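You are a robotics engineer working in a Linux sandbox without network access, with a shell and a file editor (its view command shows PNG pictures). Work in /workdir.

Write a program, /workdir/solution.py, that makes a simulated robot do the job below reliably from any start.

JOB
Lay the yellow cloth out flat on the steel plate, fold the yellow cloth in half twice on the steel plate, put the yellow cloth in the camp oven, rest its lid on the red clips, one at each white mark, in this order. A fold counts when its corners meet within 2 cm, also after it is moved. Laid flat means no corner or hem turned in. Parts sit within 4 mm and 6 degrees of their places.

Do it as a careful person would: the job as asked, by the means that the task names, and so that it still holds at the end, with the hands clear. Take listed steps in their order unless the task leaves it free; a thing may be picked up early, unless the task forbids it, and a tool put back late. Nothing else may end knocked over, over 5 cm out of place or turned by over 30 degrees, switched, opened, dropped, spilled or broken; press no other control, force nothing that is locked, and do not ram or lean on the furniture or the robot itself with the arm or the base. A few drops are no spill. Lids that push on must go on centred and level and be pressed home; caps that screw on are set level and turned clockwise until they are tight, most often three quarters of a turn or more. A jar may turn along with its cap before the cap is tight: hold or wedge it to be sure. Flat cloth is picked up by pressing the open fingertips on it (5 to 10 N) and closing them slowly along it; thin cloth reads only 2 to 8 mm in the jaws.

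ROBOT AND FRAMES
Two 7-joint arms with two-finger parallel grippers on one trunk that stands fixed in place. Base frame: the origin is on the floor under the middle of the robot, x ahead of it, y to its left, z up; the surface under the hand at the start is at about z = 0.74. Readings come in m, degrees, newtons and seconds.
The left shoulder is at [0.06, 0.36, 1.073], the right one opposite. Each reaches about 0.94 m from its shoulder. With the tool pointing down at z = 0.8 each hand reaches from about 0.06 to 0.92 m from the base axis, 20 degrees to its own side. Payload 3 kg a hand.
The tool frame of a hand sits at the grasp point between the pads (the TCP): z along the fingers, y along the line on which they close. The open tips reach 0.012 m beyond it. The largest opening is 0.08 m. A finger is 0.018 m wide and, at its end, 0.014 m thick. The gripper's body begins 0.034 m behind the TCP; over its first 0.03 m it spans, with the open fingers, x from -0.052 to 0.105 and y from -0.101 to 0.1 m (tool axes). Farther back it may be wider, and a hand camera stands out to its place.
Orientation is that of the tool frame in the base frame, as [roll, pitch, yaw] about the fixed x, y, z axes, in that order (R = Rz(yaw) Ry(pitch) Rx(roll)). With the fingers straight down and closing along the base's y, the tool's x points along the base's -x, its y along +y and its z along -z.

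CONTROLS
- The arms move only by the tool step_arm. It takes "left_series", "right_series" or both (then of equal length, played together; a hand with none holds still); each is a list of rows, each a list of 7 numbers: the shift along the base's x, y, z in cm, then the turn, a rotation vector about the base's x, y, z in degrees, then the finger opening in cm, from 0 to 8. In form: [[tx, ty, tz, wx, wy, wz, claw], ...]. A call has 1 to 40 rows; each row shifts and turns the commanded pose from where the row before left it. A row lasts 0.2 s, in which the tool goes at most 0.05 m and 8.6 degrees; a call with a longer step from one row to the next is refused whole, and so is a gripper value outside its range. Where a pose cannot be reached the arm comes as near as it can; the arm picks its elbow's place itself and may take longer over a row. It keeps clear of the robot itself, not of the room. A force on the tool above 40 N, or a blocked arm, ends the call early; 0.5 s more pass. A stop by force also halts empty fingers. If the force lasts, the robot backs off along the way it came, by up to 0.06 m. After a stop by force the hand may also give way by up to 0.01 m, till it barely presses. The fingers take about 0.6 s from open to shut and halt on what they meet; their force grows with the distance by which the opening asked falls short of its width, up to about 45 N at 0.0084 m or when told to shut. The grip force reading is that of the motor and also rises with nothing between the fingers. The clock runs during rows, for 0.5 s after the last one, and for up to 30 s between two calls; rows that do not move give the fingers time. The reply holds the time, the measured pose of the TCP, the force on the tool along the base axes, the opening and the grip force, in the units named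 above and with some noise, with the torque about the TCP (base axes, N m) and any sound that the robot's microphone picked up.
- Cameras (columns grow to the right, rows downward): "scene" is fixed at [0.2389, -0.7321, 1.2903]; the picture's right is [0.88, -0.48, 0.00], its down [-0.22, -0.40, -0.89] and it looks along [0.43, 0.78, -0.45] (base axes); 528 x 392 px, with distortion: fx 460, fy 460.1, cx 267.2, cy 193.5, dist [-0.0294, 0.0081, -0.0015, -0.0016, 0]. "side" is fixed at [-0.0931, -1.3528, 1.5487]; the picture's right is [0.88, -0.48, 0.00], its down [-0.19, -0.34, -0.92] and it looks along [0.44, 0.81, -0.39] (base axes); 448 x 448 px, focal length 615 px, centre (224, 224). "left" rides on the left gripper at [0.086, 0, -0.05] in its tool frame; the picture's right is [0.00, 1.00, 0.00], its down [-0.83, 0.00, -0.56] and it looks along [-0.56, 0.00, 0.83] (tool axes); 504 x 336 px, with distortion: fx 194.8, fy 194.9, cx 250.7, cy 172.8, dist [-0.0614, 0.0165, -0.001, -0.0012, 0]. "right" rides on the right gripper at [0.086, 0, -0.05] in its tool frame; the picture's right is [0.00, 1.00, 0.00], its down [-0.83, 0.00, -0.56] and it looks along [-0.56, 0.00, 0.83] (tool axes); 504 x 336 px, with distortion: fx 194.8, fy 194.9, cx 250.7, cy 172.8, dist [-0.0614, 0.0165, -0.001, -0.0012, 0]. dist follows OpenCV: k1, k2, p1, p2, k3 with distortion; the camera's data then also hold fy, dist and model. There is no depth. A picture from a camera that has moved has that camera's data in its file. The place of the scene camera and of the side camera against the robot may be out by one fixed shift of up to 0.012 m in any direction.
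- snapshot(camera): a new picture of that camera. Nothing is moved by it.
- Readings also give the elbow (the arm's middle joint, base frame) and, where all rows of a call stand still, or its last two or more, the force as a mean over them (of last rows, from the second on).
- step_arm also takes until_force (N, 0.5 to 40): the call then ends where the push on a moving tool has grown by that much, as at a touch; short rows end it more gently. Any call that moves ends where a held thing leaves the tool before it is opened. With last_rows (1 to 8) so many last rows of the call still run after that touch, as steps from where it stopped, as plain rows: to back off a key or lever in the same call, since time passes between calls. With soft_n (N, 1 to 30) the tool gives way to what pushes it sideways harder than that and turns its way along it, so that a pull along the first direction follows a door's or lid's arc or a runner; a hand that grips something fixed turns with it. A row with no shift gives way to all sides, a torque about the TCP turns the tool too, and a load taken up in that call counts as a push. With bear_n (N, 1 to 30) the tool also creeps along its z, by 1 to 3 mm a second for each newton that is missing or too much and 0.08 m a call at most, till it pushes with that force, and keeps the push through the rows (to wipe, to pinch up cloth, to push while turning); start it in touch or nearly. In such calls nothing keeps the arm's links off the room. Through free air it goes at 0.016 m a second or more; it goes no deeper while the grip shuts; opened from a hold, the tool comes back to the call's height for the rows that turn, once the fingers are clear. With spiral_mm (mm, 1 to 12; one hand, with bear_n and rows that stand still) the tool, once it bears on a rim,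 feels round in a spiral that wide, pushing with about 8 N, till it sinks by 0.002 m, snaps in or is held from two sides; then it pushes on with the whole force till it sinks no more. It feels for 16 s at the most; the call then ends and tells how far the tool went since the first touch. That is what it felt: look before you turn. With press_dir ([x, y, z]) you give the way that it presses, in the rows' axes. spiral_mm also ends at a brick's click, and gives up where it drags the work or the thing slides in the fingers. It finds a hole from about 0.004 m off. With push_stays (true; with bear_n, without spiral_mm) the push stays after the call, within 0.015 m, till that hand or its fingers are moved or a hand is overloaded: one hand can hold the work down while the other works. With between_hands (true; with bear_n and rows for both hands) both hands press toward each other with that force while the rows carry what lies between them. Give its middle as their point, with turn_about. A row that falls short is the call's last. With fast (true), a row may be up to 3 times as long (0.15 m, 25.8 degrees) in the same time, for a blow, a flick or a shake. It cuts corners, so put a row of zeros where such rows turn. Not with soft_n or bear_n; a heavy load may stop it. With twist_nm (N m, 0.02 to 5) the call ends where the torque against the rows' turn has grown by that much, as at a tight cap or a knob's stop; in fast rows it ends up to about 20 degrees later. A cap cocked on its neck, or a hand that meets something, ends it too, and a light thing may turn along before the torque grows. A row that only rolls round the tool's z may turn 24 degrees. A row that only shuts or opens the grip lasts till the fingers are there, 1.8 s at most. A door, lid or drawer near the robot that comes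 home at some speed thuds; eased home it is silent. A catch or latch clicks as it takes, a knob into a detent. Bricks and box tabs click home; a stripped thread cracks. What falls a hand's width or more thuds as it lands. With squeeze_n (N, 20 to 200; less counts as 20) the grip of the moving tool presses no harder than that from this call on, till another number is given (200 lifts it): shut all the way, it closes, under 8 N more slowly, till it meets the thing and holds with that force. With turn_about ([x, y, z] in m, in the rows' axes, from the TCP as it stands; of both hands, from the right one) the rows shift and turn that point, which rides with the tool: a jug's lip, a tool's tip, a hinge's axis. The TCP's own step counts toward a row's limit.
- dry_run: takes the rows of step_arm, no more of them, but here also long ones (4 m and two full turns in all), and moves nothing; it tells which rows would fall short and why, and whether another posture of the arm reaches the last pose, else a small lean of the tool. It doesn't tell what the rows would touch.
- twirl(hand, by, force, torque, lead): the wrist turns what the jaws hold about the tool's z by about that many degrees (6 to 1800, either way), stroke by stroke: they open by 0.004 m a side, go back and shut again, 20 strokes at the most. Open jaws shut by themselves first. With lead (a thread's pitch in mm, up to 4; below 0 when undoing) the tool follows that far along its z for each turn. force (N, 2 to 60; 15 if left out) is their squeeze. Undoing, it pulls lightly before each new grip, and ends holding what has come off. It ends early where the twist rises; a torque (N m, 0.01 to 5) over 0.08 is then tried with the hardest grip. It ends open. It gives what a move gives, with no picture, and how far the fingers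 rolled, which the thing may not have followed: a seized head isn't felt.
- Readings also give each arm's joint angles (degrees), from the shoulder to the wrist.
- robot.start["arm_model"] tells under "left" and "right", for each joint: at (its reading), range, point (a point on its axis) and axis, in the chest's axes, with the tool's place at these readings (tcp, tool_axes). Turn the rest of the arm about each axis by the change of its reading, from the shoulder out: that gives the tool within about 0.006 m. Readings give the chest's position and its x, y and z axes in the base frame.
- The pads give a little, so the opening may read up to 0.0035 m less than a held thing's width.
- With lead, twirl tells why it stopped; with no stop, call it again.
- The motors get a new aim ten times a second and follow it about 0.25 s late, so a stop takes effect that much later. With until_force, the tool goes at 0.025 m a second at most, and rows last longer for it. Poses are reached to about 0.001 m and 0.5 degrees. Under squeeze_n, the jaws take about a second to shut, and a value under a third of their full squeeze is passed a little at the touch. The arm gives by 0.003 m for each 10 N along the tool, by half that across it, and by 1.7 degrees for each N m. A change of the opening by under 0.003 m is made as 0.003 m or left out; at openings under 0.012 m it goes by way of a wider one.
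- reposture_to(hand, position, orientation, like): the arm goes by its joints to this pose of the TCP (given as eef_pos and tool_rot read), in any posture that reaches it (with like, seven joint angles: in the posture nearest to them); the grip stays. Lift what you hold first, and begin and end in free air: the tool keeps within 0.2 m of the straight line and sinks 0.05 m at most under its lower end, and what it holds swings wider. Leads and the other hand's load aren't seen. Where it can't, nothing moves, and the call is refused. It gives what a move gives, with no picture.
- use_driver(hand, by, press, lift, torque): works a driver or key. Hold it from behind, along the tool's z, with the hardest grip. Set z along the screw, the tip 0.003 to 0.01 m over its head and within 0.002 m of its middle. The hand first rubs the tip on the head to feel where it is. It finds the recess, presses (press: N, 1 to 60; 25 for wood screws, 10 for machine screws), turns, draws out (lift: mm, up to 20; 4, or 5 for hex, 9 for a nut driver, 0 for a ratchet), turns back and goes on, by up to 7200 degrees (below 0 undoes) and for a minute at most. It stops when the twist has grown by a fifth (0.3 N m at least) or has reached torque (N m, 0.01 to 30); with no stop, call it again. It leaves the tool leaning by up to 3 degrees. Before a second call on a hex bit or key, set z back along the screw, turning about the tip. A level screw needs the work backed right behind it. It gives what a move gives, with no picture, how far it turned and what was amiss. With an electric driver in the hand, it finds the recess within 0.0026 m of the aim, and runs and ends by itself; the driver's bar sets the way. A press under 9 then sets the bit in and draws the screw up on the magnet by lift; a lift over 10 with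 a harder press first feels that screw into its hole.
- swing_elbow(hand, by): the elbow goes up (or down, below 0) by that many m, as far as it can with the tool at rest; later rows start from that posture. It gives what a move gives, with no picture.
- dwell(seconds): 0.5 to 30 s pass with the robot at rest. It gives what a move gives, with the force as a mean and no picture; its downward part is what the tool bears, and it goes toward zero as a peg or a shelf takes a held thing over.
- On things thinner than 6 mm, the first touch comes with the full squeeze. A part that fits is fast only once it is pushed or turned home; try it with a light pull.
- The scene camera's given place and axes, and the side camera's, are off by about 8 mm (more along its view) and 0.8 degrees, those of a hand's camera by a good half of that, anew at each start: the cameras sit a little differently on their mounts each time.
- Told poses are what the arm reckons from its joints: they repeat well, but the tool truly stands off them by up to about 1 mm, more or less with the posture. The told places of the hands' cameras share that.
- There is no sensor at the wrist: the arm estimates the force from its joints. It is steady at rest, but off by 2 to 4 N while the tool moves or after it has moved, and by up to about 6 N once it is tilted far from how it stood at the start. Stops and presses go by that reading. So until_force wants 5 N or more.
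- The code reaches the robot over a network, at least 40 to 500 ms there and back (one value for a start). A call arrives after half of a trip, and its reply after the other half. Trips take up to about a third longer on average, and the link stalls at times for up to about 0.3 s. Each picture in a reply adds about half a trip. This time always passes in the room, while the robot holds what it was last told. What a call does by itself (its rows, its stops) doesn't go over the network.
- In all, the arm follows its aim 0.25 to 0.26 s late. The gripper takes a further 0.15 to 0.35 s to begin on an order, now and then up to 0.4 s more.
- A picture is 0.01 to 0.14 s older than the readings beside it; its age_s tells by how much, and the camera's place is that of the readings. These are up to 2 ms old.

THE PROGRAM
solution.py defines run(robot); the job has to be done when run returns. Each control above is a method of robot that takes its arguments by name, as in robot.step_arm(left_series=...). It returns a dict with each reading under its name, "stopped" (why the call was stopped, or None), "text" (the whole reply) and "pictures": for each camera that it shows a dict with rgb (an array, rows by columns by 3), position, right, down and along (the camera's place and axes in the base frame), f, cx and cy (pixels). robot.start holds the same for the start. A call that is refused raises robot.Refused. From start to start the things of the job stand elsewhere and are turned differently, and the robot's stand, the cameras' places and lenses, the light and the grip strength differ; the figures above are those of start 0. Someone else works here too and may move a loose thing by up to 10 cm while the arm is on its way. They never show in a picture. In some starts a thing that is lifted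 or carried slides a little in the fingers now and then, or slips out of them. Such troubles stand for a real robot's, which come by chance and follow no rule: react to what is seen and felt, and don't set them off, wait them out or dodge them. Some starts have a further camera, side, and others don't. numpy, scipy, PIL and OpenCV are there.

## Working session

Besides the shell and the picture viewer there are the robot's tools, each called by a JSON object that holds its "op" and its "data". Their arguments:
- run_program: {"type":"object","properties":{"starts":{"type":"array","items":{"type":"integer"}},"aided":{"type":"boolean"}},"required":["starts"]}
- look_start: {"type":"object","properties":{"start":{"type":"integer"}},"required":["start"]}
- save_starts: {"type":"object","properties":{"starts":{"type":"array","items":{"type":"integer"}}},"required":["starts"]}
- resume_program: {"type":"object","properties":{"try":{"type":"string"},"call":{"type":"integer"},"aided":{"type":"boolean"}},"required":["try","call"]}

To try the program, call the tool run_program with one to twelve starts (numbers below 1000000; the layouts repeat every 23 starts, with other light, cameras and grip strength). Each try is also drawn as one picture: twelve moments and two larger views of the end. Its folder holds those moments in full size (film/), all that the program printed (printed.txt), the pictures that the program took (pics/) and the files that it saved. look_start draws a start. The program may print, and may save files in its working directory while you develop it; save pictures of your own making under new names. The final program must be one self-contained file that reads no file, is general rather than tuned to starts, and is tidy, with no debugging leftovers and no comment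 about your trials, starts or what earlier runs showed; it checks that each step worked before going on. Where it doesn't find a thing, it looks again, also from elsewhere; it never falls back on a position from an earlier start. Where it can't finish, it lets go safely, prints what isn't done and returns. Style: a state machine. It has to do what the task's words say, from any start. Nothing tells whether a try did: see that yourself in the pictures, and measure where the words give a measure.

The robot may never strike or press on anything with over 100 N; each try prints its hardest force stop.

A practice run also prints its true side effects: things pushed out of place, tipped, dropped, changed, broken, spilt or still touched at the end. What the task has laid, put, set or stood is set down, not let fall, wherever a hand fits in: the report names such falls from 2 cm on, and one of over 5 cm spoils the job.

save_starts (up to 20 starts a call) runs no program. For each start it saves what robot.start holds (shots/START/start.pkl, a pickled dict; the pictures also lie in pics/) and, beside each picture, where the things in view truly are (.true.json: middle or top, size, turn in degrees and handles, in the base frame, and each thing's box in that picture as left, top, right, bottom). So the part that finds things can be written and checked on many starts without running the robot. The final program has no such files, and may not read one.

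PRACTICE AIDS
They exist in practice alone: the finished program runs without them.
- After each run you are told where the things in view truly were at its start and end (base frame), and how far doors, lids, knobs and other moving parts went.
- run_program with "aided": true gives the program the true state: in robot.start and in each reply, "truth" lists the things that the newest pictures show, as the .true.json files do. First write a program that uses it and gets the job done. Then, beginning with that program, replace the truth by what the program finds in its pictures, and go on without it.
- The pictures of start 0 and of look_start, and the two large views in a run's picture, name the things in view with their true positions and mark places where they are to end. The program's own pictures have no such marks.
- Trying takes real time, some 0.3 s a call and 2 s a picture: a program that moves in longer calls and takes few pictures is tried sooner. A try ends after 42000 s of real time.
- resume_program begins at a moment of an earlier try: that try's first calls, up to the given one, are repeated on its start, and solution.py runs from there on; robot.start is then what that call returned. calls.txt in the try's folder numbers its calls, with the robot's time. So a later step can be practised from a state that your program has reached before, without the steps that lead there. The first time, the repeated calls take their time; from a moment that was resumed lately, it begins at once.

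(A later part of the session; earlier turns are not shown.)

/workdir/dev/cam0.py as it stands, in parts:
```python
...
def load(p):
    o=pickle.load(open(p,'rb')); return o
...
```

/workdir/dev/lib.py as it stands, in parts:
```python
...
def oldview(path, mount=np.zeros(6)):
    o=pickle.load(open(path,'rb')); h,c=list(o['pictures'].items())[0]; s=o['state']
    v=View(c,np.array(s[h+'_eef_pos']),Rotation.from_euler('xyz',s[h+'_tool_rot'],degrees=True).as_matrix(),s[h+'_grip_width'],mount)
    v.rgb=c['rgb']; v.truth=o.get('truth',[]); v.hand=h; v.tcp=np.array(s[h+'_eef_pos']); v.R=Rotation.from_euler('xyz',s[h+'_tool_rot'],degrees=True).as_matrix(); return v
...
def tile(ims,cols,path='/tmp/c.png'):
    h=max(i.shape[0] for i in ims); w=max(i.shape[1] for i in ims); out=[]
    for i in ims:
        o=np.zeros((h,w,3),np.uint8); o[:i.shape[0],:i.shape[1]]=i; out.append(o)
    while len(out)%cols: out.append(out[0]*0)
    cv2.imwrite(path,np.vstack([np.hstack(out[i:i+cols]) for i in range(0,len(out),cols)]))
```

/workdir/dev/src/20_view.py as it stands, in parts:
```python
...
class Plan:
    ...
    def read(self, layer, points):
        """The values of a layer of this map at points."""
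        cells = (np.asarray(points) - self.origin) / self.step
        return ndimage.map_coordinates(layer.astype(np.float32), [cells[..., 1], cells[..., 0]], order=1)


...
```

```bash
cd /workdir; cat dev/src/20_view.py dev/src/30_plate.py; cat dev/lib.py
```

```text
# ---------------------------------------------------------------- pictures

GREEN, WARM, LIGHT = range(3)


class View:
    """A hand camera's picture, as log colours against those of the table top.

    The channels are GREEN (green over red and blue), WARM (red over blue) and LIGHT. Pixels
    that show the hand itself are NaN.
    """

    def __init__(self, picture, tcp, axes, opening, mount):
        self.told_place = np.array(picture['position'], float)
        self.told_axes = np.array([picture['right'], picture['down'], picture['along']], float).T
        self.focal = np.array([picture['f'], picture.get('fy', picture['f'])], float)
        self.centre = np.array([picture['cx'], picture['cy']], float)
        self.dist = np.array(picture.get('dist', np.zeros(5)), float)
        self.remount(mount)
        r, g, b = np.moveaxis(np.log(picture['rgb'].astype(np.float32) + 4), 2, 0)
        self.colours = np.dstack([g - (r + b) / 2, r - b, (r + g + b) / 3])
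        self.colours[self._hand_mask(tcp, axes, opening)] = np.nan
        self.colours -= self._table_colour()

    def remount(self, mount):
        """Correct the told camera pose by a shift and a turn in the camera's own axes."""
        self.place = self.told_place + self.told_axes @ mount[:3]
        self.axes = self.told_axes @ Rotation.from_rotvec(mount[3:], degrees=True).as_matrix()

    def _hand_mask(self, tcp, axes, opening):
        mask = np.zeros(self.colours.shape[:2], np.uint8)
        for side in (-1, 1):
            span = side * (opening / 2 + np.array([-0.004, 0.021]))
            finger = box_corners((-0.013, 0.013), span, (-0.036, TIP + 0.003))
            cv2.fillConvexPoly(mask, cv2.convexHull(self.project(tcp + finger @ axes.T).astype(np.int32)), 1)
        mask[int(self.project(tcp + axes @ [0.036, 0, -0.027])[1]):] = 1
        return mask > 0

    def _table_colour(self):
        smooth = cv2.blur(self.colours, (5, 5)).reshape(-1, 3)
        green = smooth[(smooth[:, GREEN] > 0.07) & (np.abs(smooth[:, WARM]) < 0.22) & (smooth[:, LIGHT] > 3.6)]
        if len(green) < 1500:
            raise Trouble('the table top is not in the picture')
        rough = np.median(green, axis=0)
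        return np.median(green[np.abs(green[:, WARM] - rough[WARM]) < 0.05], axis=0)

    def project(self, points):
        q = (np.asarray(points, float) - self.place) @ self.axes
        depth = np.maximum(q[..., 2], 1e-3)
        x, y = q[..., 0] / depth, q[..., 1] / depth
        r2 = np.minimum(x * x + y * y, 4.0)
        k1, k2, p1, p2, k3 = self.dist
        gain = 1 + r2 * (k1 + r2 * (k2 + r2 * k3))
        flat = np.stack([x * gain + 2 * p1 * x * y + p2 * (r2 + 2 * x * x),
                         y * gain + 2 * p2 * x * y + p1 * (r2 + 2 * y * y)], -1)
        return np.clip(flat * self.focal + self.centre, -3000, 3000)

    def rays(self, pixels):
        """Lines of sight in the camera's own axes."""
        flat = (np.asarray(pixels, float).reshape(-1, 1, 2) - self.centre) / self.focal
        stop = (cv2.TERM_CRITERIA_COUNT, 30, 0)
        return at(cv2.undistortPointsIter(flat, np.eye(3), self.dist, None, None, stop)[:, 0], 1.0)

    def drop(self, rays, z):
        """Where lines of sight meet the height z."""
        ways = rays @ self.axes.T
        return (self.place + ways * ((z - self.place[2]) / ways[:, 2])[:, None])[:, :2]

    def sample(self, points):
        """The colours seen at points in space."""
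        pixels = self.project(points).astype(np.float32)
        grid = pixels.reshape(-1, pixels.shape[-2], 2)
        seen = cv2.remap(self.colours, grid, None, cv2.INTER_LINEAR, borderValue=(np.nan,) * 3)
        return seen.reshape(pixels.shape[:-1] + (3,))


class Plan:
    """A view redrawn as a square map of one height; rows run along y, columns along x."""

    def __init__(self, view, centre, reach, z, step):
        self.step, self.z = step, z
        self.origin = np.asarray(centre, float)[:2] - reach
        ticks = np.arange(int(2 * reach / step) + 1)
        self.xy = self.points(np.dstack(np.meshgrid(ticks, ticks)))
        self.colours = view.sample(at(self.xy, z))

    def points(self, cells):
        return self.origin + self.step * np.asarray(cells, float)

    def read(self, layer, points):
        """The values of a layer of this map at points."""
        cells = (np.asarray(points) - self.origin) / self.step
        return ndimage.map_coordinates(layer.astype(np.float32), [cells[..., 1], cells[..., 0]], order=1)


def find_step(view, points, normals, z, reach, level):
    """Trace an edge: near each point, where level(colours) passes from below 0 to above 0 along the normal.

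    Returns the places found and which of the points they belong to.
    """
    offsets = np.arange(-reach - 0.004, reach + 0.0041, 0.0005)
    levels = level(view.sample(at(points[:, None] + normals[..., None, :] * offsets[:, None], z)))
    levels = np.clip(levels, -1, 1)
    span = 8
    sums = np.cumsum(np.nan_to_num(levels), 1) / span
    after, before = sums[:, 2 * span:] - sums[:, span:-span], sums[:, span:-span] - sums[:, :-2 * span]
    best = np.argmax(after - before, 1)
    rows = np.arange(len(points))
    window = levels[rows[:, None], best[:, None] + np.arange(1, 2 * span + 1)]
    good = (window[:, :3].mean(1) < -0.5) & (window[:, -3:].mean(1) > 0.5) & np.isfinite(window).all(1)
    low, high = window[:, :3].mean(1, keepdims=True), window[:, -3:].mean(1, keepdims=True)
    share = ((window - low) / np.maximum(high - low, 1e-3)).mean(1)
    shift = offsets[best] + 0.00025 + 0.008 * (1 - share)
    return (points + normals * shift[:, None])[good], good


# ---------------------------------------------------------------- the plate and the cameras' mounts

def greenness(colours):
    """About 1 on the table top, about -1 on bare steel, NaN on anything coloured."""
    level = 1 + colours[..., GREEN] / 0.052
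    return np.where(np.abs(colours[..., WARM]) < 0.12, level, np.nan)


@dataclass
class Plate:
    """The steel plate; its own axes u and v run away from the robot and to the left."""
    centre: np.ndarray
    yaw: float
    half: np.ndarray
    z: float
    brink: float                # u of the table's near edge

    def point(self, u, v):
        return self.centre + u * unit(self.yaw) + v * unit(self.yaw + 90)

    def local(self, xy):
        return (np.asarray(xy)[..., :2] - self.centre) @ np.array([unit(self.yaw), unit(self.yaw + 90)]).T

    def sides(self):
        """Outward normal, distance from the middle and half length of each side."""
        return [(unit(self.yaw + 90 * k), self.half[k % 2], self.half[1 - k % 2]) for k in range(4)]


def find_plate(views):
    """The grey rectangle in the green top, from the straight colour steps in all the views."""
    middle, step, bins = np.array([0.75, 0.0]), 0.004, 400
    places, slopes = [], []
    for view in views:
        plan = Plan(view, middle, 0.55, SURFACE_Z, step)
        level = cv2.GaussianBlur(np.clip(greenness(plan.colours), -1, 1), (3, 3), 0)
        slope = np.nan_to_num(np.dstack(np.gradient(level)[::-1]))
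        steep = np.linalg.norm(slope, axis=2) > 0.25
        places.append(plan.xy[steep] - middle)
        slopes.append(slope[steep])
    places, slopes = np.vstack(places), np.vstack(slopes)
    ticks = (np.arange(bins) - bins / 2 + 0.5) * step
    widths = ticks[None, :] - ticks[:, None]

    def profile(angle):
        rise = slopes @ unit(angle)
        square = np.abs(rise) > 0.95 * np.linalg.norm(slopes, axis=1)
        cells = (places @ unit(angle) / step + bins / 2).astype(int)
        return ndimage.gaussian_filter1d(np.bincount(cells[square], rise[square], bins), 1.0)

    def span(angle):
        rise = profile(angle)
        score = np.sqrt(np.outer(np.maximum(-rise, 0), np.maximum(rise, 0))) * ((widths > 0.29) & (widths < 0.5))
        low, high = np.unravel_index(np.argmax(score), score.shape)
        return score[low, high], ticks[low], ticks[high]

    yaw = max(np.arange(-30.0, 30.1), key=lambda a: span(a)[0] + span(a + 90)[0])
    (deep, near, far), (wide, right, left) = span(yaw), span(yaw + 90)
    if min(deep, wide) < 8:
        raise Trouble('the steel plate is not in sight')
    brink = ticks[np.argmax(profile(yaw) * (ticks < near))]
    centre = middle + unit(yaw) * (near + far) / 2 + unit(yaw + 90) * (right + left) / 2
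    return Plate(centre, yaw, np.array([far - near, left - right]) / 2, SURFACE_Z, brink - (near + far) / 2)


def calibrate(views, plate):
    """Fit both cameras' mounts and the plate so that all views agree on the plate's edges."""
    def unpack(x):
        mounts = {'left': x[0:6], 'right': x[6:12]}
        for hand in HANDS:
            for view in views[hand]:
                view.remount(mounts[hand])
        return mounts, Plate(x[12:14], x[14], x[15:17], x[17], plate.brink)

    def misfit(x):
        sides = unpack(x)[1].sides()
        parts = [x[:12] / np.tile([0.005] * 3 + [0.5] * 3, 2), [(x[17] - SURFACE_Z) / 0.004]]
        for view, k, rays in traces:
            gaps = (view.drop(rays, x[17]) - x[12:14]) @ sides[k][0] - sides[k][1]
            parts.append(gaps / 0.002)
        return np.concatenate(parts)

    x = np.r_[np.zeros(12), plate.centre, plate.yaw, plate.half, plate.z]
    for reach in (0.02, 0.004):
        guess, traces = unpack(x)[1], []
        for view in views['left'] + views['right']:
            for k, (normal, distance, half) in enumerate(guess.sides()):
                along = np.linspace(-0.92, 0.92, 30)[:, None] * half * np.array([-normal[1], normal[0]])
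                found, _ = find_step(view, guess.centre + normal * distance + along, normal, guess.z, reach, greenness)
                if len(found) >= 5:
                    traces.append((view, k, view.rays(view.project(at(found, guess.z)))))
        if len(traces) < 12:
            raise Trouble('too few edges of the steel plate are in sight')
        x = least_squares(misfit, x, loss='soft_l1', f_scale=0.5, x_scale='jac').x
    if np.median(np.abs(misfit(x)[13:])) > 0.5:
        raise Trouble('the views of the steel plate disagree')
    return unpack(x)


import glob, pickle, json, sys
exec(''.join(open(f).read() for f in sorted(glob.glob('/workdir/dev/src/*.py'))))
def oldview(path, mount=np.zeros(6)):
    o=pickle.load(open(path,'rb')); h,c=list(o['pictures'].items())[0]; s=o['state']
    v=View(c,np.array(s[h+'_eef_pos']),Rotation.from_euler('xyz',s[h+'_tool_rot'],degrees=True).as_matrix(),s[h+'_grip_width'],mount)
    v.rgb=c['rgb']; v.truth=o.get('truth',[]); v.hand=h; v.tcp=np.array(s[h+'_eef_pos']); v.R=Rotation.from_euler('xyz',s[h+'_tool_rot'],degrees=True).as_matrix(); return v
def rgbplan(v,plan):
    px=v.project(at(plan.xy,plan.z)).astype('f4'); return cv2.remap(v.rgb[:,:,::-1],px,None,cv2.INTER_CUBIC)
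def tile(ims,cols,path='/tmp/c.png'):
    h=max(i.shape[0] for i in ims); w=max(i.shape[1] for i in ims); out=[]
    for i in ims:
        o=np.zeros((h,w,3),np.uint8); o[:i.shape[0],:i.shape[1]]=i; out.append(o)
    while len(out)%cols: out.append(out[0]*0)
    cv2.imwrite(path,np.vstack([np.hstack(out[i:i+cols]) for i in range(0,len(out),cols)]))
```

```bash
cd /workdir; cat dev/base1.py; echo ------; cat dev/exp7.py; echo -----; cat dev/exp10.py
```

```text
import numpy as np, cv2, pickle, time
from scipy.spatial.transform import Rotation as Rot
Z=0.74
def down(yaw=0.0, lean=0.0, side=0.0):
    R0 = np.array([[-1, 0, 0], [0, 1, 0], [0, 0, -1.0]])
    return Rot.from_euler('z', yaw, degrees=True).as_matrix() @ Rot.from_euler('y', -lean, degrees=True).as_matrix() @ Rot.from_euler('x', side, degrees=True).as_matrix() @ R0

class Bot:
    show=('left','right'); cl=False
    def __init__(s, robot):
        s.r = robot
        s.last = robot.start
        s.t0 = time.time()
        s.grip = {h: (min(8.0, robot.start[h + '_grip_width'] * 100) if robot.start[h + '_grasp_force']<5 else 0.0) for h in ('left', 'right')}
    def pos(s, h): return np.array(s.last[h + '_eef_pos'])
    def rot(s, h): return Rot.from_euler('xyz', s.last[h + '_tool_rot'], degrees=True).as_matrix()
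    def path(s, ways, step=0.04, ang=7.0, **k):
        """ways: list of {hand: (p, R, g)}"""
        hands = sorted({h for w in ways for h in w})
        cur = {h: (s.pos(h), s.rot(h)) for h in hands}
        rows = {h: [] for h in hands}
        for w in ways:
            d = {}
            for h in hands:
                p, R, g = (tuple(w.get(h, ())) + (None,)*3)[:3]
                p = cur[h][0] if p is None else np.array(p, float); R = cur[h][1] if R is None else R
                d[h] = (p - cur[h][0], Rot.from_matrix(R @ cur[h][1].T).as_rotvec(degrees=True), g); cur[h] = (p, R)
            n = max(1, max(int(np.ceil(max(np.linalg.norm(a) / step, np.linalg.norm(b) / ang))) for a, b, g in d.values()))
            for h, (a, b, g) in d.items():
                g0 = s.grip[h]
                if g is not None: s.grip[h] = g
                rows[h] += [list(a * 100 / n) + list(b / n) + [g0 + (s.grip[h]-g0)*(i+1)/n] for i in range(n)]
        for i in range(0, len(rows[hands[0]]), 40):
            s.last = s.r.step_arm(**{h + '_series': rows[h][i:i+40] for h in hands}, **k)
            if s.last['stopped'] : print('STOP', s.last['stopped']); break
            if 'out of reach' in s.last['text']: print([l for l in s.last['text'].split('\n') if 'reach' in l])
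        return s.last
    def go(s, h, p=None, R=None, g=None, **k): return s.path([{h: (p, R, g)}], **k)
    def hold(s, h, gs, **k):
        s.last = s.r.step_arm(**{h + '_series': [[0]*6+[g] for g in gs]}, **k); s.grip[h] = gs[-1]
        if s.last['stopped'] : print('STOP', s.last['stopped'])
    def snap(s, cam, name):
        o = s.r.snapshot(camera=cam); s.last = dict(s.last, **{k:o[k] for k in ("truth",) if k in o}); o["state"]={k:v for k,v in s.last.items() if k!="pictures"}
        pickle.dump(o, open(name + '.pkl', 'wb'))
        cv2.imwrite(name + '.png', o['pictures'][cam]['rgb'][:, :, ::-1])
        return o['pictures'][cam]
    def say(s, tag):
        c = [t for t in s.last.get('truth', []) if t['name'] == 'yellow cloth']
        print(tag, 't', s.last['t'], 'real %.0f' % (time.time()-s.t0), *[(h[0], s.last[h+'_eef_pos'], s.last[h+'_grip_width'], s.last[h+'_force']) for h in ('left','right')], *[(t['own_corners'], t['lies_open'], t['top_z']) for t in c if len(s.show)>1 or s.cl])
    def corners(s): return np.array([t for t in s.last['truth'] if t['name'] == 'yellow cloth'][0]['own_corners'])
    def pinch(s, h, xy, R, g=4.0, f=7):
        s.path([{h: ([xy[0], xy[1], Z+0.06], R, g)}])
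        s.go(h, [xy[0], xy[1], Z+0.015], step=0.02)
        s.hold(h, [g]*5, bear_n=f); s.say('pressed')
        s.hold(h, list(np.linspace(g, 0, 9)[1:])+[0,0,0], bear_n=f); s.say('shut')
    def hold2(s, gs, d=(0,0,0), spread=0, **k):
        s.last = s.r.step_arm(left_series=[[d[0],d[1]+spread,d[2],0,0,0,g] for g in gs], right_series=[[d[0],d[1]-spread,d[2],0,0,0,g] for g in gs], **k); s.grip['left']=s.grip['right']=gs[-1]
        if s.last['stopped'] : print('STOP', s.last['stopped'])
    def top(s,name):
        s.path([{'left':(s.pos('left')+[0,0,0.07],),'right':(s.pos('right')+[0,0,0.07],)},{'left':([0.70,0.22,0.97],down(0,-25),8),'right':([0.55,-0.2,0.97],down(0,0),8)},{'left':([0.70,0.13,0.97],)}])
        s.snap('left',name); s.say(name)
    def say(s, tag):
        c = [t for t in s.last.get('truth', []) if t['name'] == 'yellow cloth']
        f=lambda v:'('+' '.join('%.0f'%(x*1000) for x in v)+')'
        print(tag, s.last['t'], *[h[0]+f(s.last[h+'_eef_pos'])+' w%.1f'%(s.last[h+'_grip_width']*1000)+' F'+f(np.array(s.last[h+'_force'])/1000) for h in s.show], *[''.join(f(p) for p in t['own_corners'])+' %s %s'%(t['lies_open'], t['top_z']) for t in c if len(s.show)>1 or s.cl])
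def both(x,z,d,yc=0.135,l=10,f=0,g=None,sk=0):
    F=Rot.from_euler('y',-f,degrees=True).as_matrix()
    return {'left':([x+sk,yc+d/2,z],F@down(-90,l),g),'right':([x-sk,yc-d/2,z],F@down(90,l),g)}
def pair(x,z,d,yc=0.135,l=10,f=0,g=None,sk=0):
    F=Rot.from_euler('y',-f,degrees=True).as_matrix()
    return {'left':([x+sk,yc+d/2,z],F@down(-90,l),g),'right':([x-sk,yc-d/2,z],F@down(-90,-l),g)}
------
def run(robot):
    b = Bot(robot)
    d=0.22; G=0.2
    b.go('left',[0.65,0.28,0.97],down(-90,10))
    b.path([pair(0.633,0.9,d+0.05,0.13,g=4),pair(0.633,0.80,d,0.13)])
    b.snap('left','a0')
    b.path([pair(0.633,0.757,d,0.13)])
    b.hold2([4]*4,bear_n=7); b.say('press')
    b.hold2([3.5,3,2.5,2,1.5,1,0.5,G],d=(0.25,0,0),bear_n=7); b.hold2([G],bear_n=7); b.say('shut'); print(b.last['left_grasp_force'],b.last['right_grasp_force'])
    b.path([pair(0.68,0.83,d,0.13),pair(0.74,0.95,d,0.135,f=15),pair(0.82,1.01,d,0.135,f=35),pair(0.87,1.01,d,0.135,f=45)],step=0.04)
    b.path([pair(0.89,1.0,d,0.135,f=50)],step=0.007);b.say('hang')
    b.hold2([G]*5)
    b.say('hang'); b.snap('scene','a1')
    b.path([pair(0.885,0.985,d,f=50),pair(0.82,0.95,d,f=35)],step=0.02); b.say('touched')
    b.path([pair(0.74,0.87,d,f=15),pair(0.66,0.79,d,f=0),pair(0.63,0.757,d)],step=0.03); b.say('dragged')
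    b.snap('left','a2')
    b.hold2([G]*2,bear_n=3); b.hold2([0.7,1.2,1.7,2.2,2.7,3.2,3.7,4.2,4.5],d=(-0.27,0,0),bear_n=3); b.say('open'); b.snap('left','a3')
    b.top('top')
-----
def run(robot):
    b = Bot(robot); b.show=('left',); b.cl=True
    k=int(np.argmin([abs(b.pos('right')[0]-x) for x in XS])); print('variant',k)
    C=b.corners()[:,:2]
    b.path([{'right':([0.55,-0.2,1.0],down(0)),'left':([0.66,0.53,0.9],down(0,-25))}]); b.snap('left','a0')
    c,ang,d,g,flip=[(C[3],-53,0.04,4,0),(C[3],-53,0.04,4,1),(C[1],100,0.04,4,0),(C[1],100,0.04,4,1)][k]
    u=np.array([np.cos(np.radians(ang)),np.sin(np.radians(ang))])
    yaw=ang+90; s=1
    if yaw>100: yaw-=180; s=-1
    # s=1: inner finger on the tool's -y side
    p=c+u*d
    b.path([{'left':([*p,0.82],down(yaw),g)},{'left':([*p,0.76],)}])
    b.hold('left',[g]*4,bear_n=7)
    b.last=robot.step_arm(left_series=[[u[0]*0.25,u[1]*0.25,0,0,0,0,x] for x in (3.5,3,2.5,2,1.5,1,0.6,0.2)],bear_n=7); b.grip['left']=0.2
    b.hold('left',[0.2]*2,bear_n=7); b.say('shut'); b.snap('left','a1')
    fin=-90*s*(1-2*flip)
    b.path([{'left':([*p,0.9],)},{'left':([0.6,0.48,1.08],down(0))},{'left':([0.47,0.3,1.08],down(fin))},{'left':([0.47,0.15,1.0],)}]); b.say('hang'); b.snap('scene','a2')
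    b.path([{'left':([0.50,0.15,0.90],)},{'left':([0.60,0.15,0.84],)},{'left':([0.78,0.15,0.79],)},{'left':([0.85,0.15,0.775],Rot.from_euler('y',-15,degrees=True).as_matrix()@down(fin))}],step=0.035); b.say('dragged')
    b.go('left',b.pos('left')+[0,0,0.02],g=5,step=0.005)
    b.path([{'left':([0.8,0.15,0.9],)},{'left':([0.74,0.13,0.97],down(0,-25),8)}]); b.snap('left','top'); b.say('top')
```

View /workdir/start0/pics/000_scene.png

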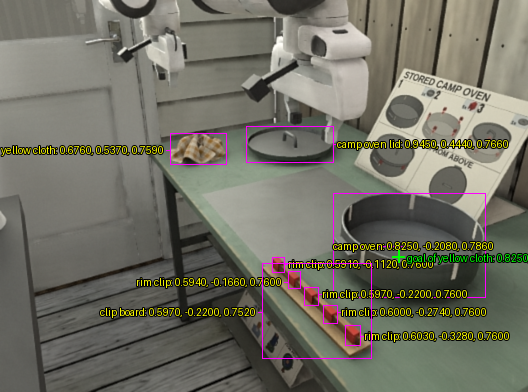

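```bash
cd /workdir; cat dev/exp8.py; echo -----; cat dev/exp9.py; echo ----; cat dev/exp6.py; echo; cat dev/top.py; ls shots/0 shots/0/pics; python3 -c "
import json
for t in json.load(open('shots/0/pics/000_scene.true.json')) if isinstance(json.load(open('shots/0/pics/000_scene.true.json')),list) else json.load(open('shots/0/pics/000_scene.true.json')).items(): print(t)
" | cut -c1-900
```

```text
def run(robot):
    b = Bot(robot)
    C=np.array([[603,4],[866,20],[856,294],[589,263]])/1000
    pr=(C[0]+C[1])/2; pl=(C[2]+C[3])/2; u=(pl-pr)/np.linalg.norm(pl-pr)
    pr=pr+u*0.03; pl=pl-u*0.03; d=np.linalg.norm(pl-pr); yaw=np.degrees(np.arctan2(u[1],u[0]))-90
    def at(z,g=None): return {'left':([*pl,z],down(-90+yaw,10),g),'right':([*pr,z],down(-90+yaw,-10),g)}
    b.go('left',[0.70,0.28,0.97],down(-90,10))
    b.path([at(0.9,4),at(0.8),at(0.757)])
    b.hold2([4]*4,bear_n=7); b.say('press')
    b.hold2([3.5,3,2.5,2,1.5,1,0.5,0.1,0.1],bear_n=7); b.say('shut'); print(b.last['left_grasp_force'],b.last['right_grasp_force'])
    b.snap('left','a0')
    b.path([at(0.85),pair(0.77,0.92,d,0.12,f=10)],step=0.025)
    b.hold2([0.1]*2); b.say('hang'); b.snap('scene','a1')
    b.path([pair(0.77,0.895,d,0.12,f=10),pair(0.72,0.865,d,0.12)],step=0.02); b.say('touched')
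    b.path([pair(0.62,0.765,d,0.12)],step=0.025); b.say('dragged'); b.snap('left','a2')
    b.hold2([1,2,3,4,4],d=(0,0,0.3)); b.say('open'); b.snap('left','a3')
    b.top('top')
    C=b.corners()[:,:2]
    # fold 2 with the left hand
    m=C.mean(0); hem=(C[2]+C[3])/2-(C[0]+C[1])/2; u=hem/np.linalg.norm(hem); n=np.array([u[1],-u[0]]); yaw=np.degrees(np.arctan2(n[1],n[0]))
    p=m-n*0.06
    b.path([{'left':([*p,0.82],down(yaw),5)},{'left':([*p,0.765],)}])
    b.hold('left',[5]*4,bear_n=8); b.say('press')
    b.hold('left',[4.5,4,3.5,3,2.5,2,1.5,1,0.5,0.1,0.1],bear_n=8); b.say('shut'); b.snap('left','a4')
    b.path([{'left':([*p,0.85],)},{'left':([0.69,0.17,0.92],down(0))}],step=0.025)
    b.hold('left',[0.1]*2); b.say('hang'); b.snap('scene','a5')
    b.path([{'left':([0.69,0.17,0.895],)},{'left':([0.69,0.12,0.865],)},{'left':([0.69,0.02,0.772],)}],step=0.02); b.say('dragged'); b.snap('left','a6')
    b.go('left',[0.69,0.02,0.785],g=5,step=0.004); b.say('open')
    b.top('top2')
-----
def run(robot):
    b = Bot(robot); b.show=('left',); b.cl=True
    c=np.array([0.584,0.272]); u=np.array([0.707,-0.707]); R=down(-45)
    b.path([{'left':([*(c+0.04*u),0.85],R,0)},{'left':([*(c+0.04*u),0.79],)}]); b.snap('left','a0'); b.say('before')
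    b.last=robot.dwell(seconds=10); b.say('waited')
    b.path([{'left':([*(c+0.035*u),0.758],)},{'left':([*(c+0.008*u),0.758],)}],step=0.01); b.say('over')
    b.hold('left',[0]*5,bear_n=5); b.say('press5'); b.snap('left','a1')
    b.go('left',[*(c+0.04*u),0.79],step=0.02); b.say('after5'); b.snap('left','a2')
    b.path([{'left':([*(c+0.035*u),0.758],)},{'left':([*(c+0.008*u),0.758],)}],step=0.01); b.say('over')
    b.hold('left',[0]*25,bear_n=25); b.say('press25')
    b.go('left',[*(c+0.01*u),0.79],step=0.02); b.say('after25'); b.snap('left','a3')
    b.last=robot.dwell(seconds=3); b.say('waited')
    b.path([{'left':([0.80,0.03,0.86],down(0,20),8)},{'left':([0.85,0.02,0.80],)}]); b.snap('left','a4')
----
def run(robot):
    b = Bot(robot)
    d=0.22
    b.go('left',[0.65,0.28,0.97],down(-90,10))
    b.path([pair(0.606,0.9,d+0.05,0.146,g=4),pair(0.606,0.80,d,0.146,sk=0.0035),pair(0.606,0.757,d,0.146,sk=0.0035)])
    print(b.last['right_joint angles'],b.last['left_joint angles'])
    b.hold2([4]*4,bear_n=7); b.say('press')
    b.hold2([3.5,3,2.5,2,1.5,1,0.5,0],d=(0.25,0,0),bear_n=7); b.hold2([0],bear_n=7); b.say('shut')
    b.snap('left','a0'); b.snap('right','a1')
    if min(b.last['left_grip_width'],b.last['right_grip_width'])<0.001: return
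    b.path([pair(0.62,0.83,d,0.14),pair(0.60,0.95,d,0.135),pair(0.50,0.99,d,0.135),pair(0.49,0.90,d,0.135)],step=0.04)
    b.say('hang'); b.snap('scene','a2')
    b.path([pair(0.56,0.86,d),pair(0.70,0.81,d,f=5),pair(0.78,0.79,d,f=12),pair(0.815,0.77,d,f=20)],step=0.03); b.say('dragged')
    print(b.last['right_joint angles'],b.last['left_joint angles'])
    b.snap('left','a3')
    b.hold2([1,2,3,4,5,6,7,7],d=(0.3,0,0.2)); b.say('open'); b.snap('left','a4')
    b.top('top')

import sys; sys.path.insert(0,'/workdir/dev')
from cam0 import *
ims=[]
for f in sys.argv[1:]:
    o=load(f); c=list(o['pictures'].values())[0]
    im=ortho(c,0.52,0.98,-0.12,0.38,0.742,0.001)[:,:,::-1].copy()
    for x in np.arange(0.55,0.98,0.05): cv2.putText(im,'%.2f'%x,(0,int((0.98-x)*1000)),0,0.35,(255,255,255)); cv2.line(im,(0,int((0.98-x)*1000)),(40,int((0.98-x)*1000)),(255,255,255))
    for y in np.arange(-0.1,0.38,0.05): cv2.putText(im,'%.2f'%y,(int((0.38-y)*1000),455),0,0.35,(255,255,255)); cv2.line(im,(int((0.38-y)*1000),440),(int((0.38-y)*1000),460),(255,255,255))
    for t in o.get('truth',[]):
        if t['name']=='yellow cloth':
            for i,p in enumerate(t['own_corners']): q=(int((0.38-p[1])*1000),int((0.98-p[0])*1000)); cv2.circle(im,q,3,(255,0,0),-1); cv2.putText(im,str(i),q,0,0.5,(255,0,0))
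            cv2.putText(im,str(t['lies_open']),(200,14),0,0.5,(0,255,255))
    cv2.putText(im,f.split('/')[-1][:-4],(50,14),0,0.5,(0,255,255))
    ims.append(im)
n=min(4,len(ims))
while len(ims)%n: ims.append(ims[0]*0)
cv2.imwrite('/tmp/c.png',np.vstack([np.hstack(ims[i:i+n]) for i in range(0,len(ims),n)]))
shots/0:
pics
start.pkl

shots/0/pics:
000_left.json
000_left.png
000_left.true.json
000_right.json
000_right.png
000_right.true.json
000_scene.json
000_scene.png
000_scene.true.json
000_side.json
000_side.png
000_side.true.json
('time_s', 0.0)
('things', [{'name': 'yellow cloth', 'centre': [0.676, 0.537, 0.759], 'corners': [[0.727, 0.469, 0.748], [0.74, 0.556, 0.769], [0.602, 0.611, 0.741], [0.601, 0.477, 0.753]], 'top_z': 0.793, 'own_corners': [[0.672, 0.545, 0.741], [0.682, 0.451, 0.746], [0.697, 0.455, 0.763], [0.602, 0.611, 0.741]], 'lies_open': 0.29, 'box': [170, 133, 226, 164]}, {'name': 'steel plate', 'top': [0.765, 0.085, 0.74], 'size': [0.37, 0.37], 'yaw': -90.0}, {'name': 'oven', 'top': [0.825, -0.208, 0.766], 'size': [0.189, 0.189], 'yaw': -99.0}, {'name': 'camp oven', 'centre': [0.825, -0.208, 0.786], 'size': [0.26, 0.292, 0.092], 'yaw': -99.0, 'tilt': 0, 'foot_top_z': [0.74, 0.832], 'box': [333, 193, 485, 297]}, {'name': 'rim clip', 'centre': [0.591, -0.112, 0.76], 'size': [0.02, 0.013, 0.02], 'yaw': -87.0, 'tilt': 0, 'foot_top_z': [0.75, 0.77], 'box': [272, 257, 284, 272]}, {'name': 'rim clip', 'centre': [0.594, 
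```

```bash
cd /workdir; python3 -c "
import json
d=json.load(open('shots/0/pics/000_scene.true.json'))
for t in d['things']: print(t)
print([k for k in d])
"; cd dev; python3 -c "
exec(open('lib.py').read())
ims=[]
for f in ['023_start0/D','023_start0/O2','023_start0/O1','023_start0/B']:
    v=oldview('/workdir/runs/'+f+'.pkl'); ims.append(cv2.resize(v.rgb[:,:,::-1],None,fx=1.5,fy=1.5,interpolation=cv2.INTER_CUBIC))
tile(ims,2)
"
```

```text
{'name': 'yellow cloth', 'centre': [0.676, 0.537, 0.759], 'corners': [[0.727, 0.469, 0.748], [0.74, 0.556, 0.769], [0.602, 0.611, 0.741], [0.601, 0.477, 0.753]], 'top_z': 0.793, 'own_corners': [[0.672, 0.545, 0.741], [0.682, 0.451, 0.746], [0.697, 0.455, 0.763], [0.602, 0.611, 0.741]], 'lies_open': 0.29, 'box': [170, 133, 226, 164]}
{'name': 'steel plate', 'top': [0.765, 0.085, 0.74], 'size': [0.37, 0.37], 'yaw': -90.0}
{'name': 'oven', 'top': [0.825, -0.208, 0.766], 'size': [0.189, 0.189], 'yaw': -99.0}
{'name': 'camp oven', 'centre': [0.825, -0.208, 0.786], 'size': [0.26, 0.292, 0.092], 'yaw': -99.0, 'tilt': 0, 'foot_top_z': [0.74, 0.832], 'box': [333, 193, 485, 297]}
{'name': 'rim clip', 'centre': [0.591, -0.112, 0.76], 'size': [0.02, 0.013, 0.02], 'yaw': -87.0, 'tilt': 0, 'foot_top_z': [0.75, 0.77], 'box': [272, 257, 284, 272]}
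{'name': 'rim clip', 'centre': [0.594, -0.166, 0.76], 'size': [0.02, 0.013, 0.02], 'yaw': -87.0, 'tilt': 0, 'foot_top_z': [0.75, 0.77], 'box': [288, 271, 300, 288]}
{'name': 'rim clip', 'centre': [0.597, -0.22, 0.76], 'size': [0.02, 0.013, 0.02], 'yaw': -87.0, 'tilt': 0, 'foot_top_z': [0.75, 0.77], 'box': [304, 287, 318, 305]}
{'name': 'rim clip', 'centre': [0.6, -0.274, 0.76], 'size': [0.02, 0.013, 0.02], 'yaw': -87.0, 'tilt': 0, 'foot_top_z': [0.75, 0.77], 'box': [323, 305, 337, 323]}
{'name': 'rim clip', 'centre': [0.603, -0.328, 0.76], 'size': [0.02, 0.013, 0.02], 'yaw': -87.0, 'tilt': 0, 'foot_top_z': [0.75, 0.77], 'box': [345, 325, 360, 345]}
{'name': 'camp oven lid', 'centre': [0.945, 0.444, 0.766], 'size': [0.272, 0.272, 0.052], 'yaw': -88.0, 'tilt': 0, 'foot_top_z': [0.74, 0.792], 'handles': [[0.945, 0.444, 0.784]], 'box': [246, 126, 333, 162]}
{'name': 'clip board', 'centre': [0.597, -0.22, 0.752], 'size': [0.26, 0.044, 0.025], 'yaw': -87.0, 'tilt': 0, 'foot_top_z': [0.74, 0.765], 'box': [262, 263, 371, 358]}
['time_s', 'things']
```

View /tmp/c.png

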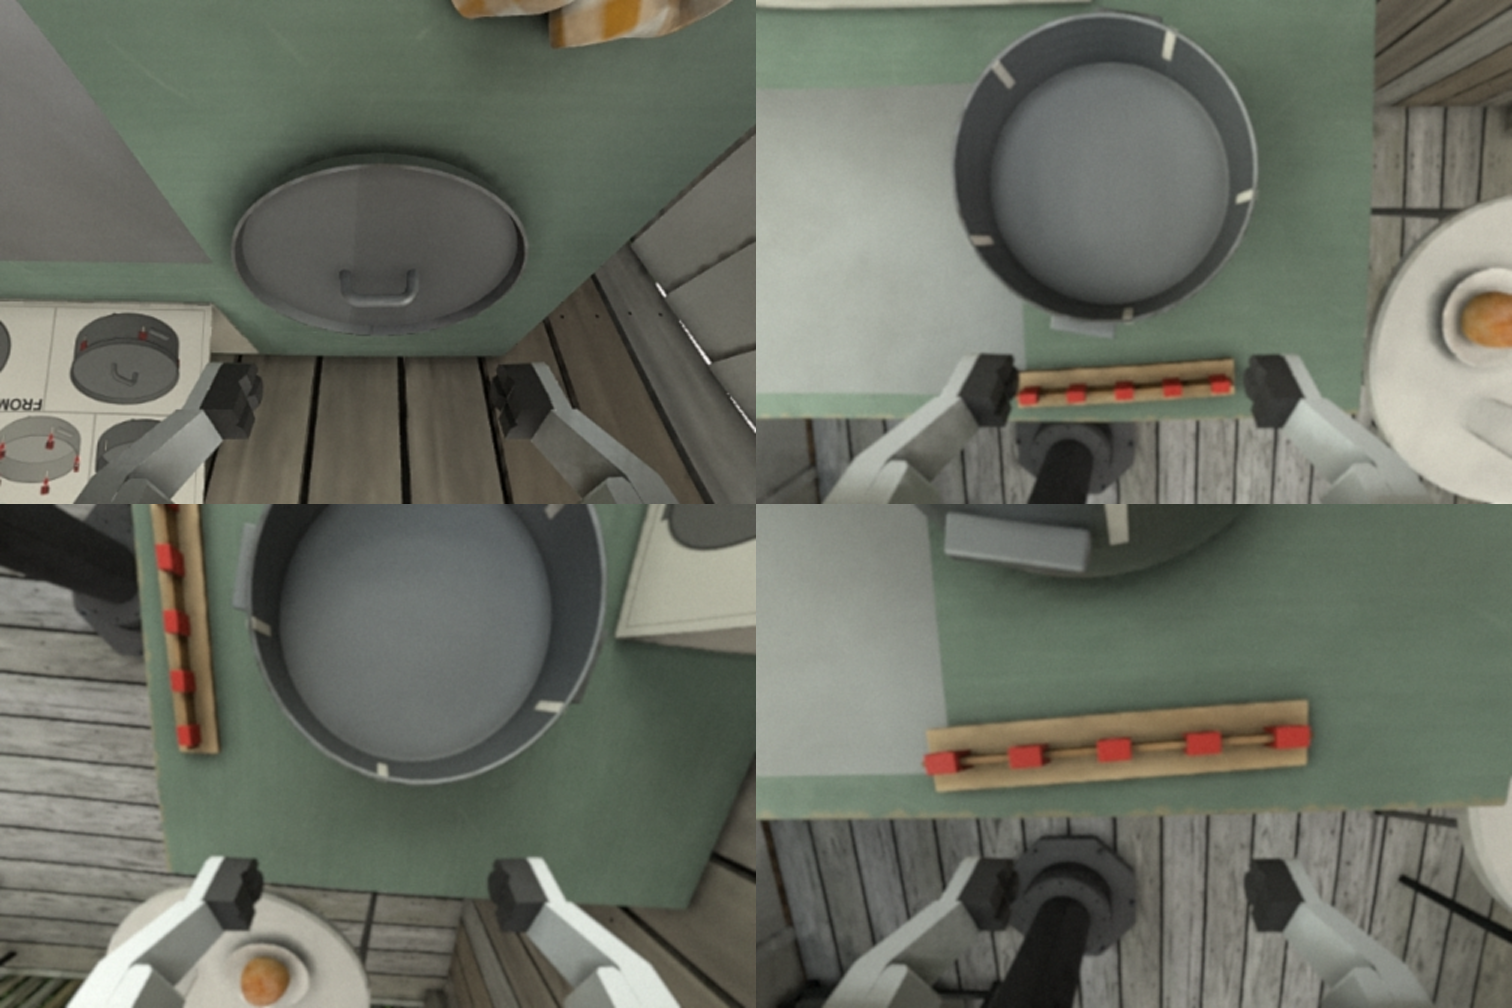

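```bash
cd /workdir; ls runs/01[0-9]_start0/*.pkl runs/020_start0/*.pkl runs/022*/top.pkl | tr '\n' ' '; python3 dev/top.py runs/022_start{1,2,3,4}/top.pkl runs/018_start0/top.pkl runs/019_start0/top.pkl runs/020_start0/top.pkl runs/020_start0/top2.pkl
```

```text
runs/010_start0/top.pkl runs/011_start0/a0.pkl runs/011_start0/a1.pkl runs/011_start0/a2.pkl runs/011_start0/b0.pkl runs/012_start0/top.pkl runs/013_start0/a0.pkl runs/013_start0/a1.pkl runs/013_start0/a2.pkl runs/013_start0/a3.pkl runs/013_start0/top.pkl runs/014_start0/a0.pkl runs/014_start0/a1.pkl runs/014_start0/a2.pkl runs/014_start0/a3.pkl runs/014_start0/top.pkl runs/015_start0/a0.pkl runs/015_start0/a1.pkl runs/015_start0/a2.pkl runs/015_start0/a3.pkl runs/015_start0/a4.pkl runs/015_start0/top.pkl runs/016_start0/a0.pkl runs/016_start0/a1.pkl runs/016_start0/a2.pkl runs/016_start0/a3.pkl runs/016_start0/a4.pkl runs/016_start0/a5.pkl runs/016_start0/a6.pkl runs/016_start0/a7.pkl runs/017_start0/a1.pkl runs/017_start0/a2.pkl runs/017_start0/a3.pkl runs/017_start0/a4.pkl runs/017_start0/a5.pkl runs/017_start0/a6.pkl runs/017_start0/a7.pkl runs/017_start0/o.pkl runs/018_start0/a0.pkl runs/018_start0/a1.pkl runs/018_start0/a2.pkl runs/018_start0/a3.pkl runs/018_start0/a4.pkl runs/018_start0/top.pkl runs/019_start0/a0.pkl runs/019_start0/a1.pkl runs/019_start0/a2.pkl runs/019_start0/a3.pkl runs/019_start0/top.pkl runs/020_start0/a0.pkl runs/020_start0/a1.pkl runs/020_start0/a2.pkl runs/020_start0/a3.pkl runs/020_start0/a4.pkl runs/020_start0/a5.pkl runs/020_start0/a6.pkl runs/020_start0/top.pkl runs/020_start0/top2.pkl runs/022_start1/top.pkl runs/022_start2/top.pkl runs/022_start3/top.pkl runs/022_start4/top.pkl 
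```

View /tmp/c.png

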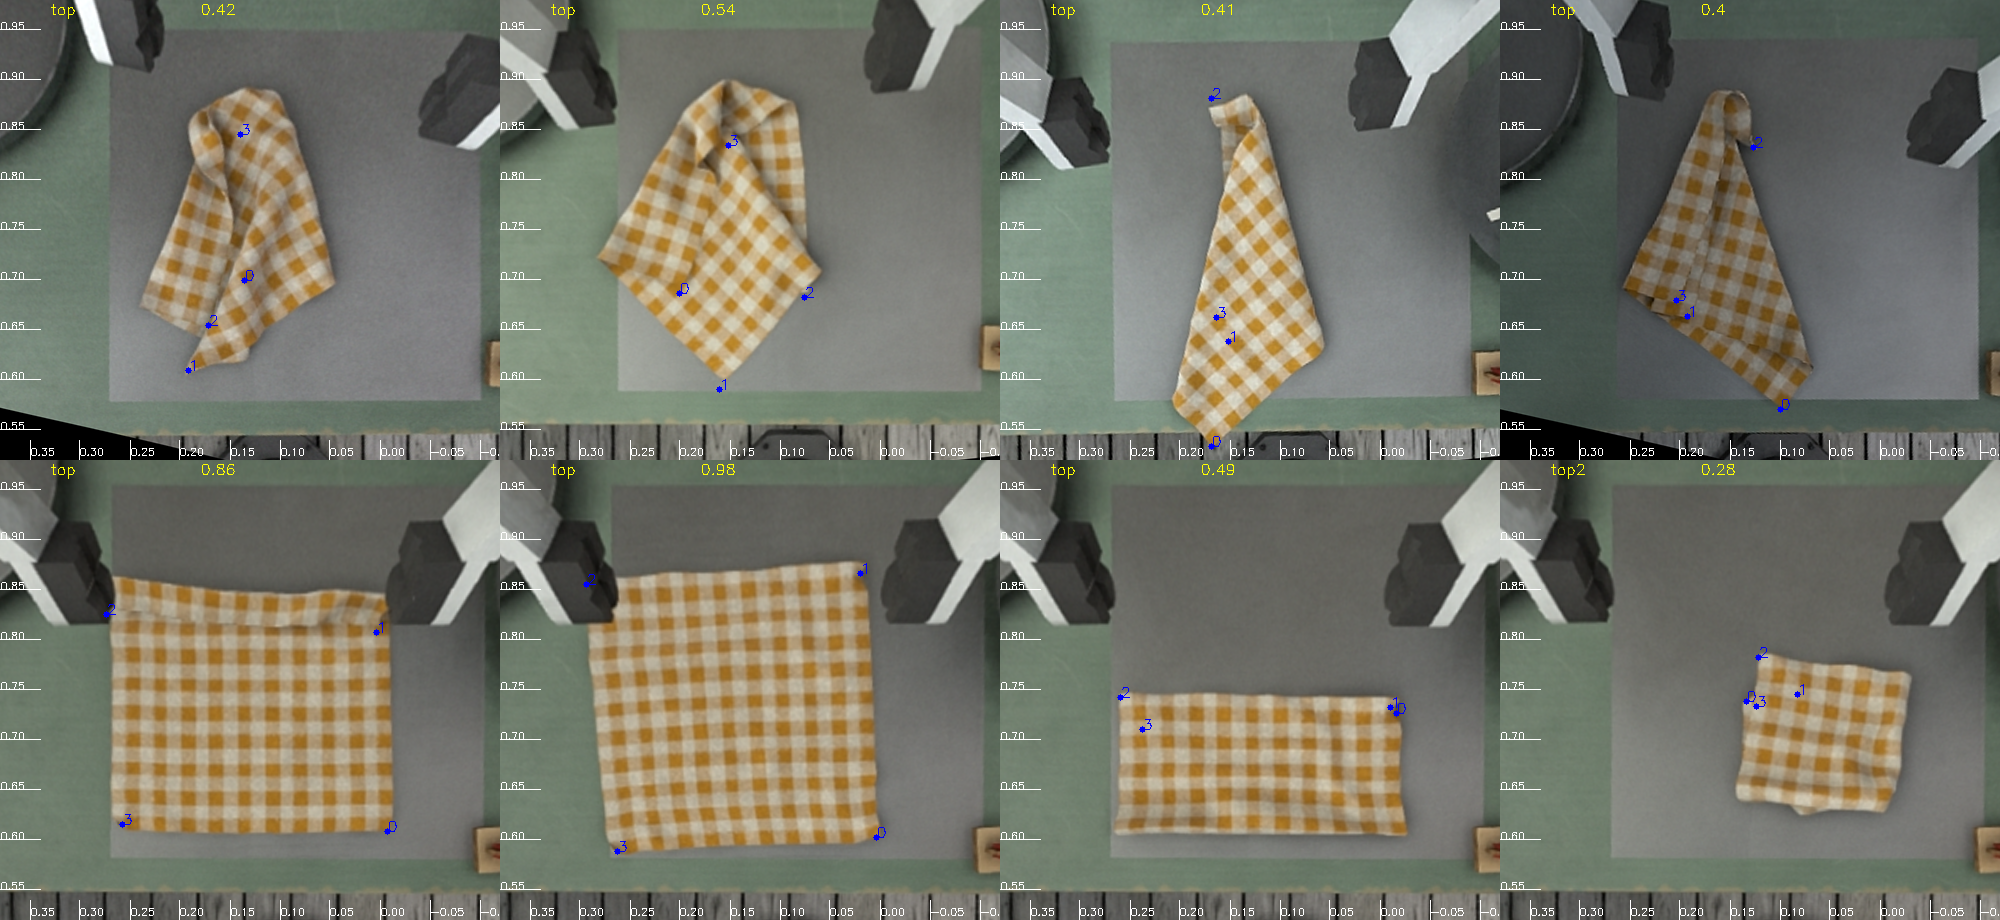

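```bash
cd /workdir; grep -l dry_run dev/exp*.py; grep -h -i -m3 "dry\|row" runs/00[3-9]_start0/printed.txt runs/021_start0/printed.txt | cut -c1-400 | head -20; ls runs/022_start2; head -5 runs/022_start2/calls.txt | cut -c1-300; cat runs/022_start2/printed.txt | cut -c1-300
```

```text
dev/exp3.py
right hand out of reach, approached as far as the arm can: row 3 (row 3: the arm is stretched; short by 0.037 m and 4.0 degrees)
left hand out of reach, approached as far as the arm can: row 6 (row 6: the arm is stretched; short by 0.035 m and 3.0 degrees)
left hand out of reach, approached as far as the arm can: row 1 (row 1: the arm is stretched; short by 0.03 m and 2.0 degrees)
['left hand out of reach, approached as far as the arm can: row 1 (row 1: the arm would meet the other arm; short by 0.009 m and 0.0 degrees)']
['left hand out of reach, approached as far as the arm can: row 13 (row 13: the arm would meet the other arm; short by 0.01 m and 4.0 degrees)']
['left hand out of reach, approached as far as the arm can: row 2 (row 2: the arm would meet the other arm; short by 0.022 m and 0.0 degrees)']
a0.pkl
a0.png
a1.pkl
a1.png
a2.pkl
a2.png
calls.txt
film
film.png
pics
printed.txt
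solution.py
top.pkl
top.png
1 2.5 s step_arm
2 2.6 s snapshot
3 5.2 s step_arm
4 6.6 s step_arm
5 8.9 s step_arm
variant 1
shut 9.9 l(639 564 754) w2.2 F(-1 1 7) (672 545 741)(682 450 746)(700 457 761)(626 584 741) 0.26 0.792
hang 16.4 l(469 148 996) w2.2 F(0 0 -2) (446 172 823)(519 140 727)(482 100 784)(456 153 955) 0.16 1.014
dragged 20.5 l(851 150 776) w2.2 F(0 2 -0) (685 200 748)(591 161 741)(681 76 741)(838 145 757) 0.51 0.798
['left hand out of reach, approached as far as the arm can: row 17 (row 17: the arm is stretched; short by 0.005 m and 7.0 degrees)']
top 27.5 l(742 132 966) w79.7 F(0 -1 -2) (686 201 748)(591 161 741)(682 76 741)(835 152 758) 0.54 0.769
```

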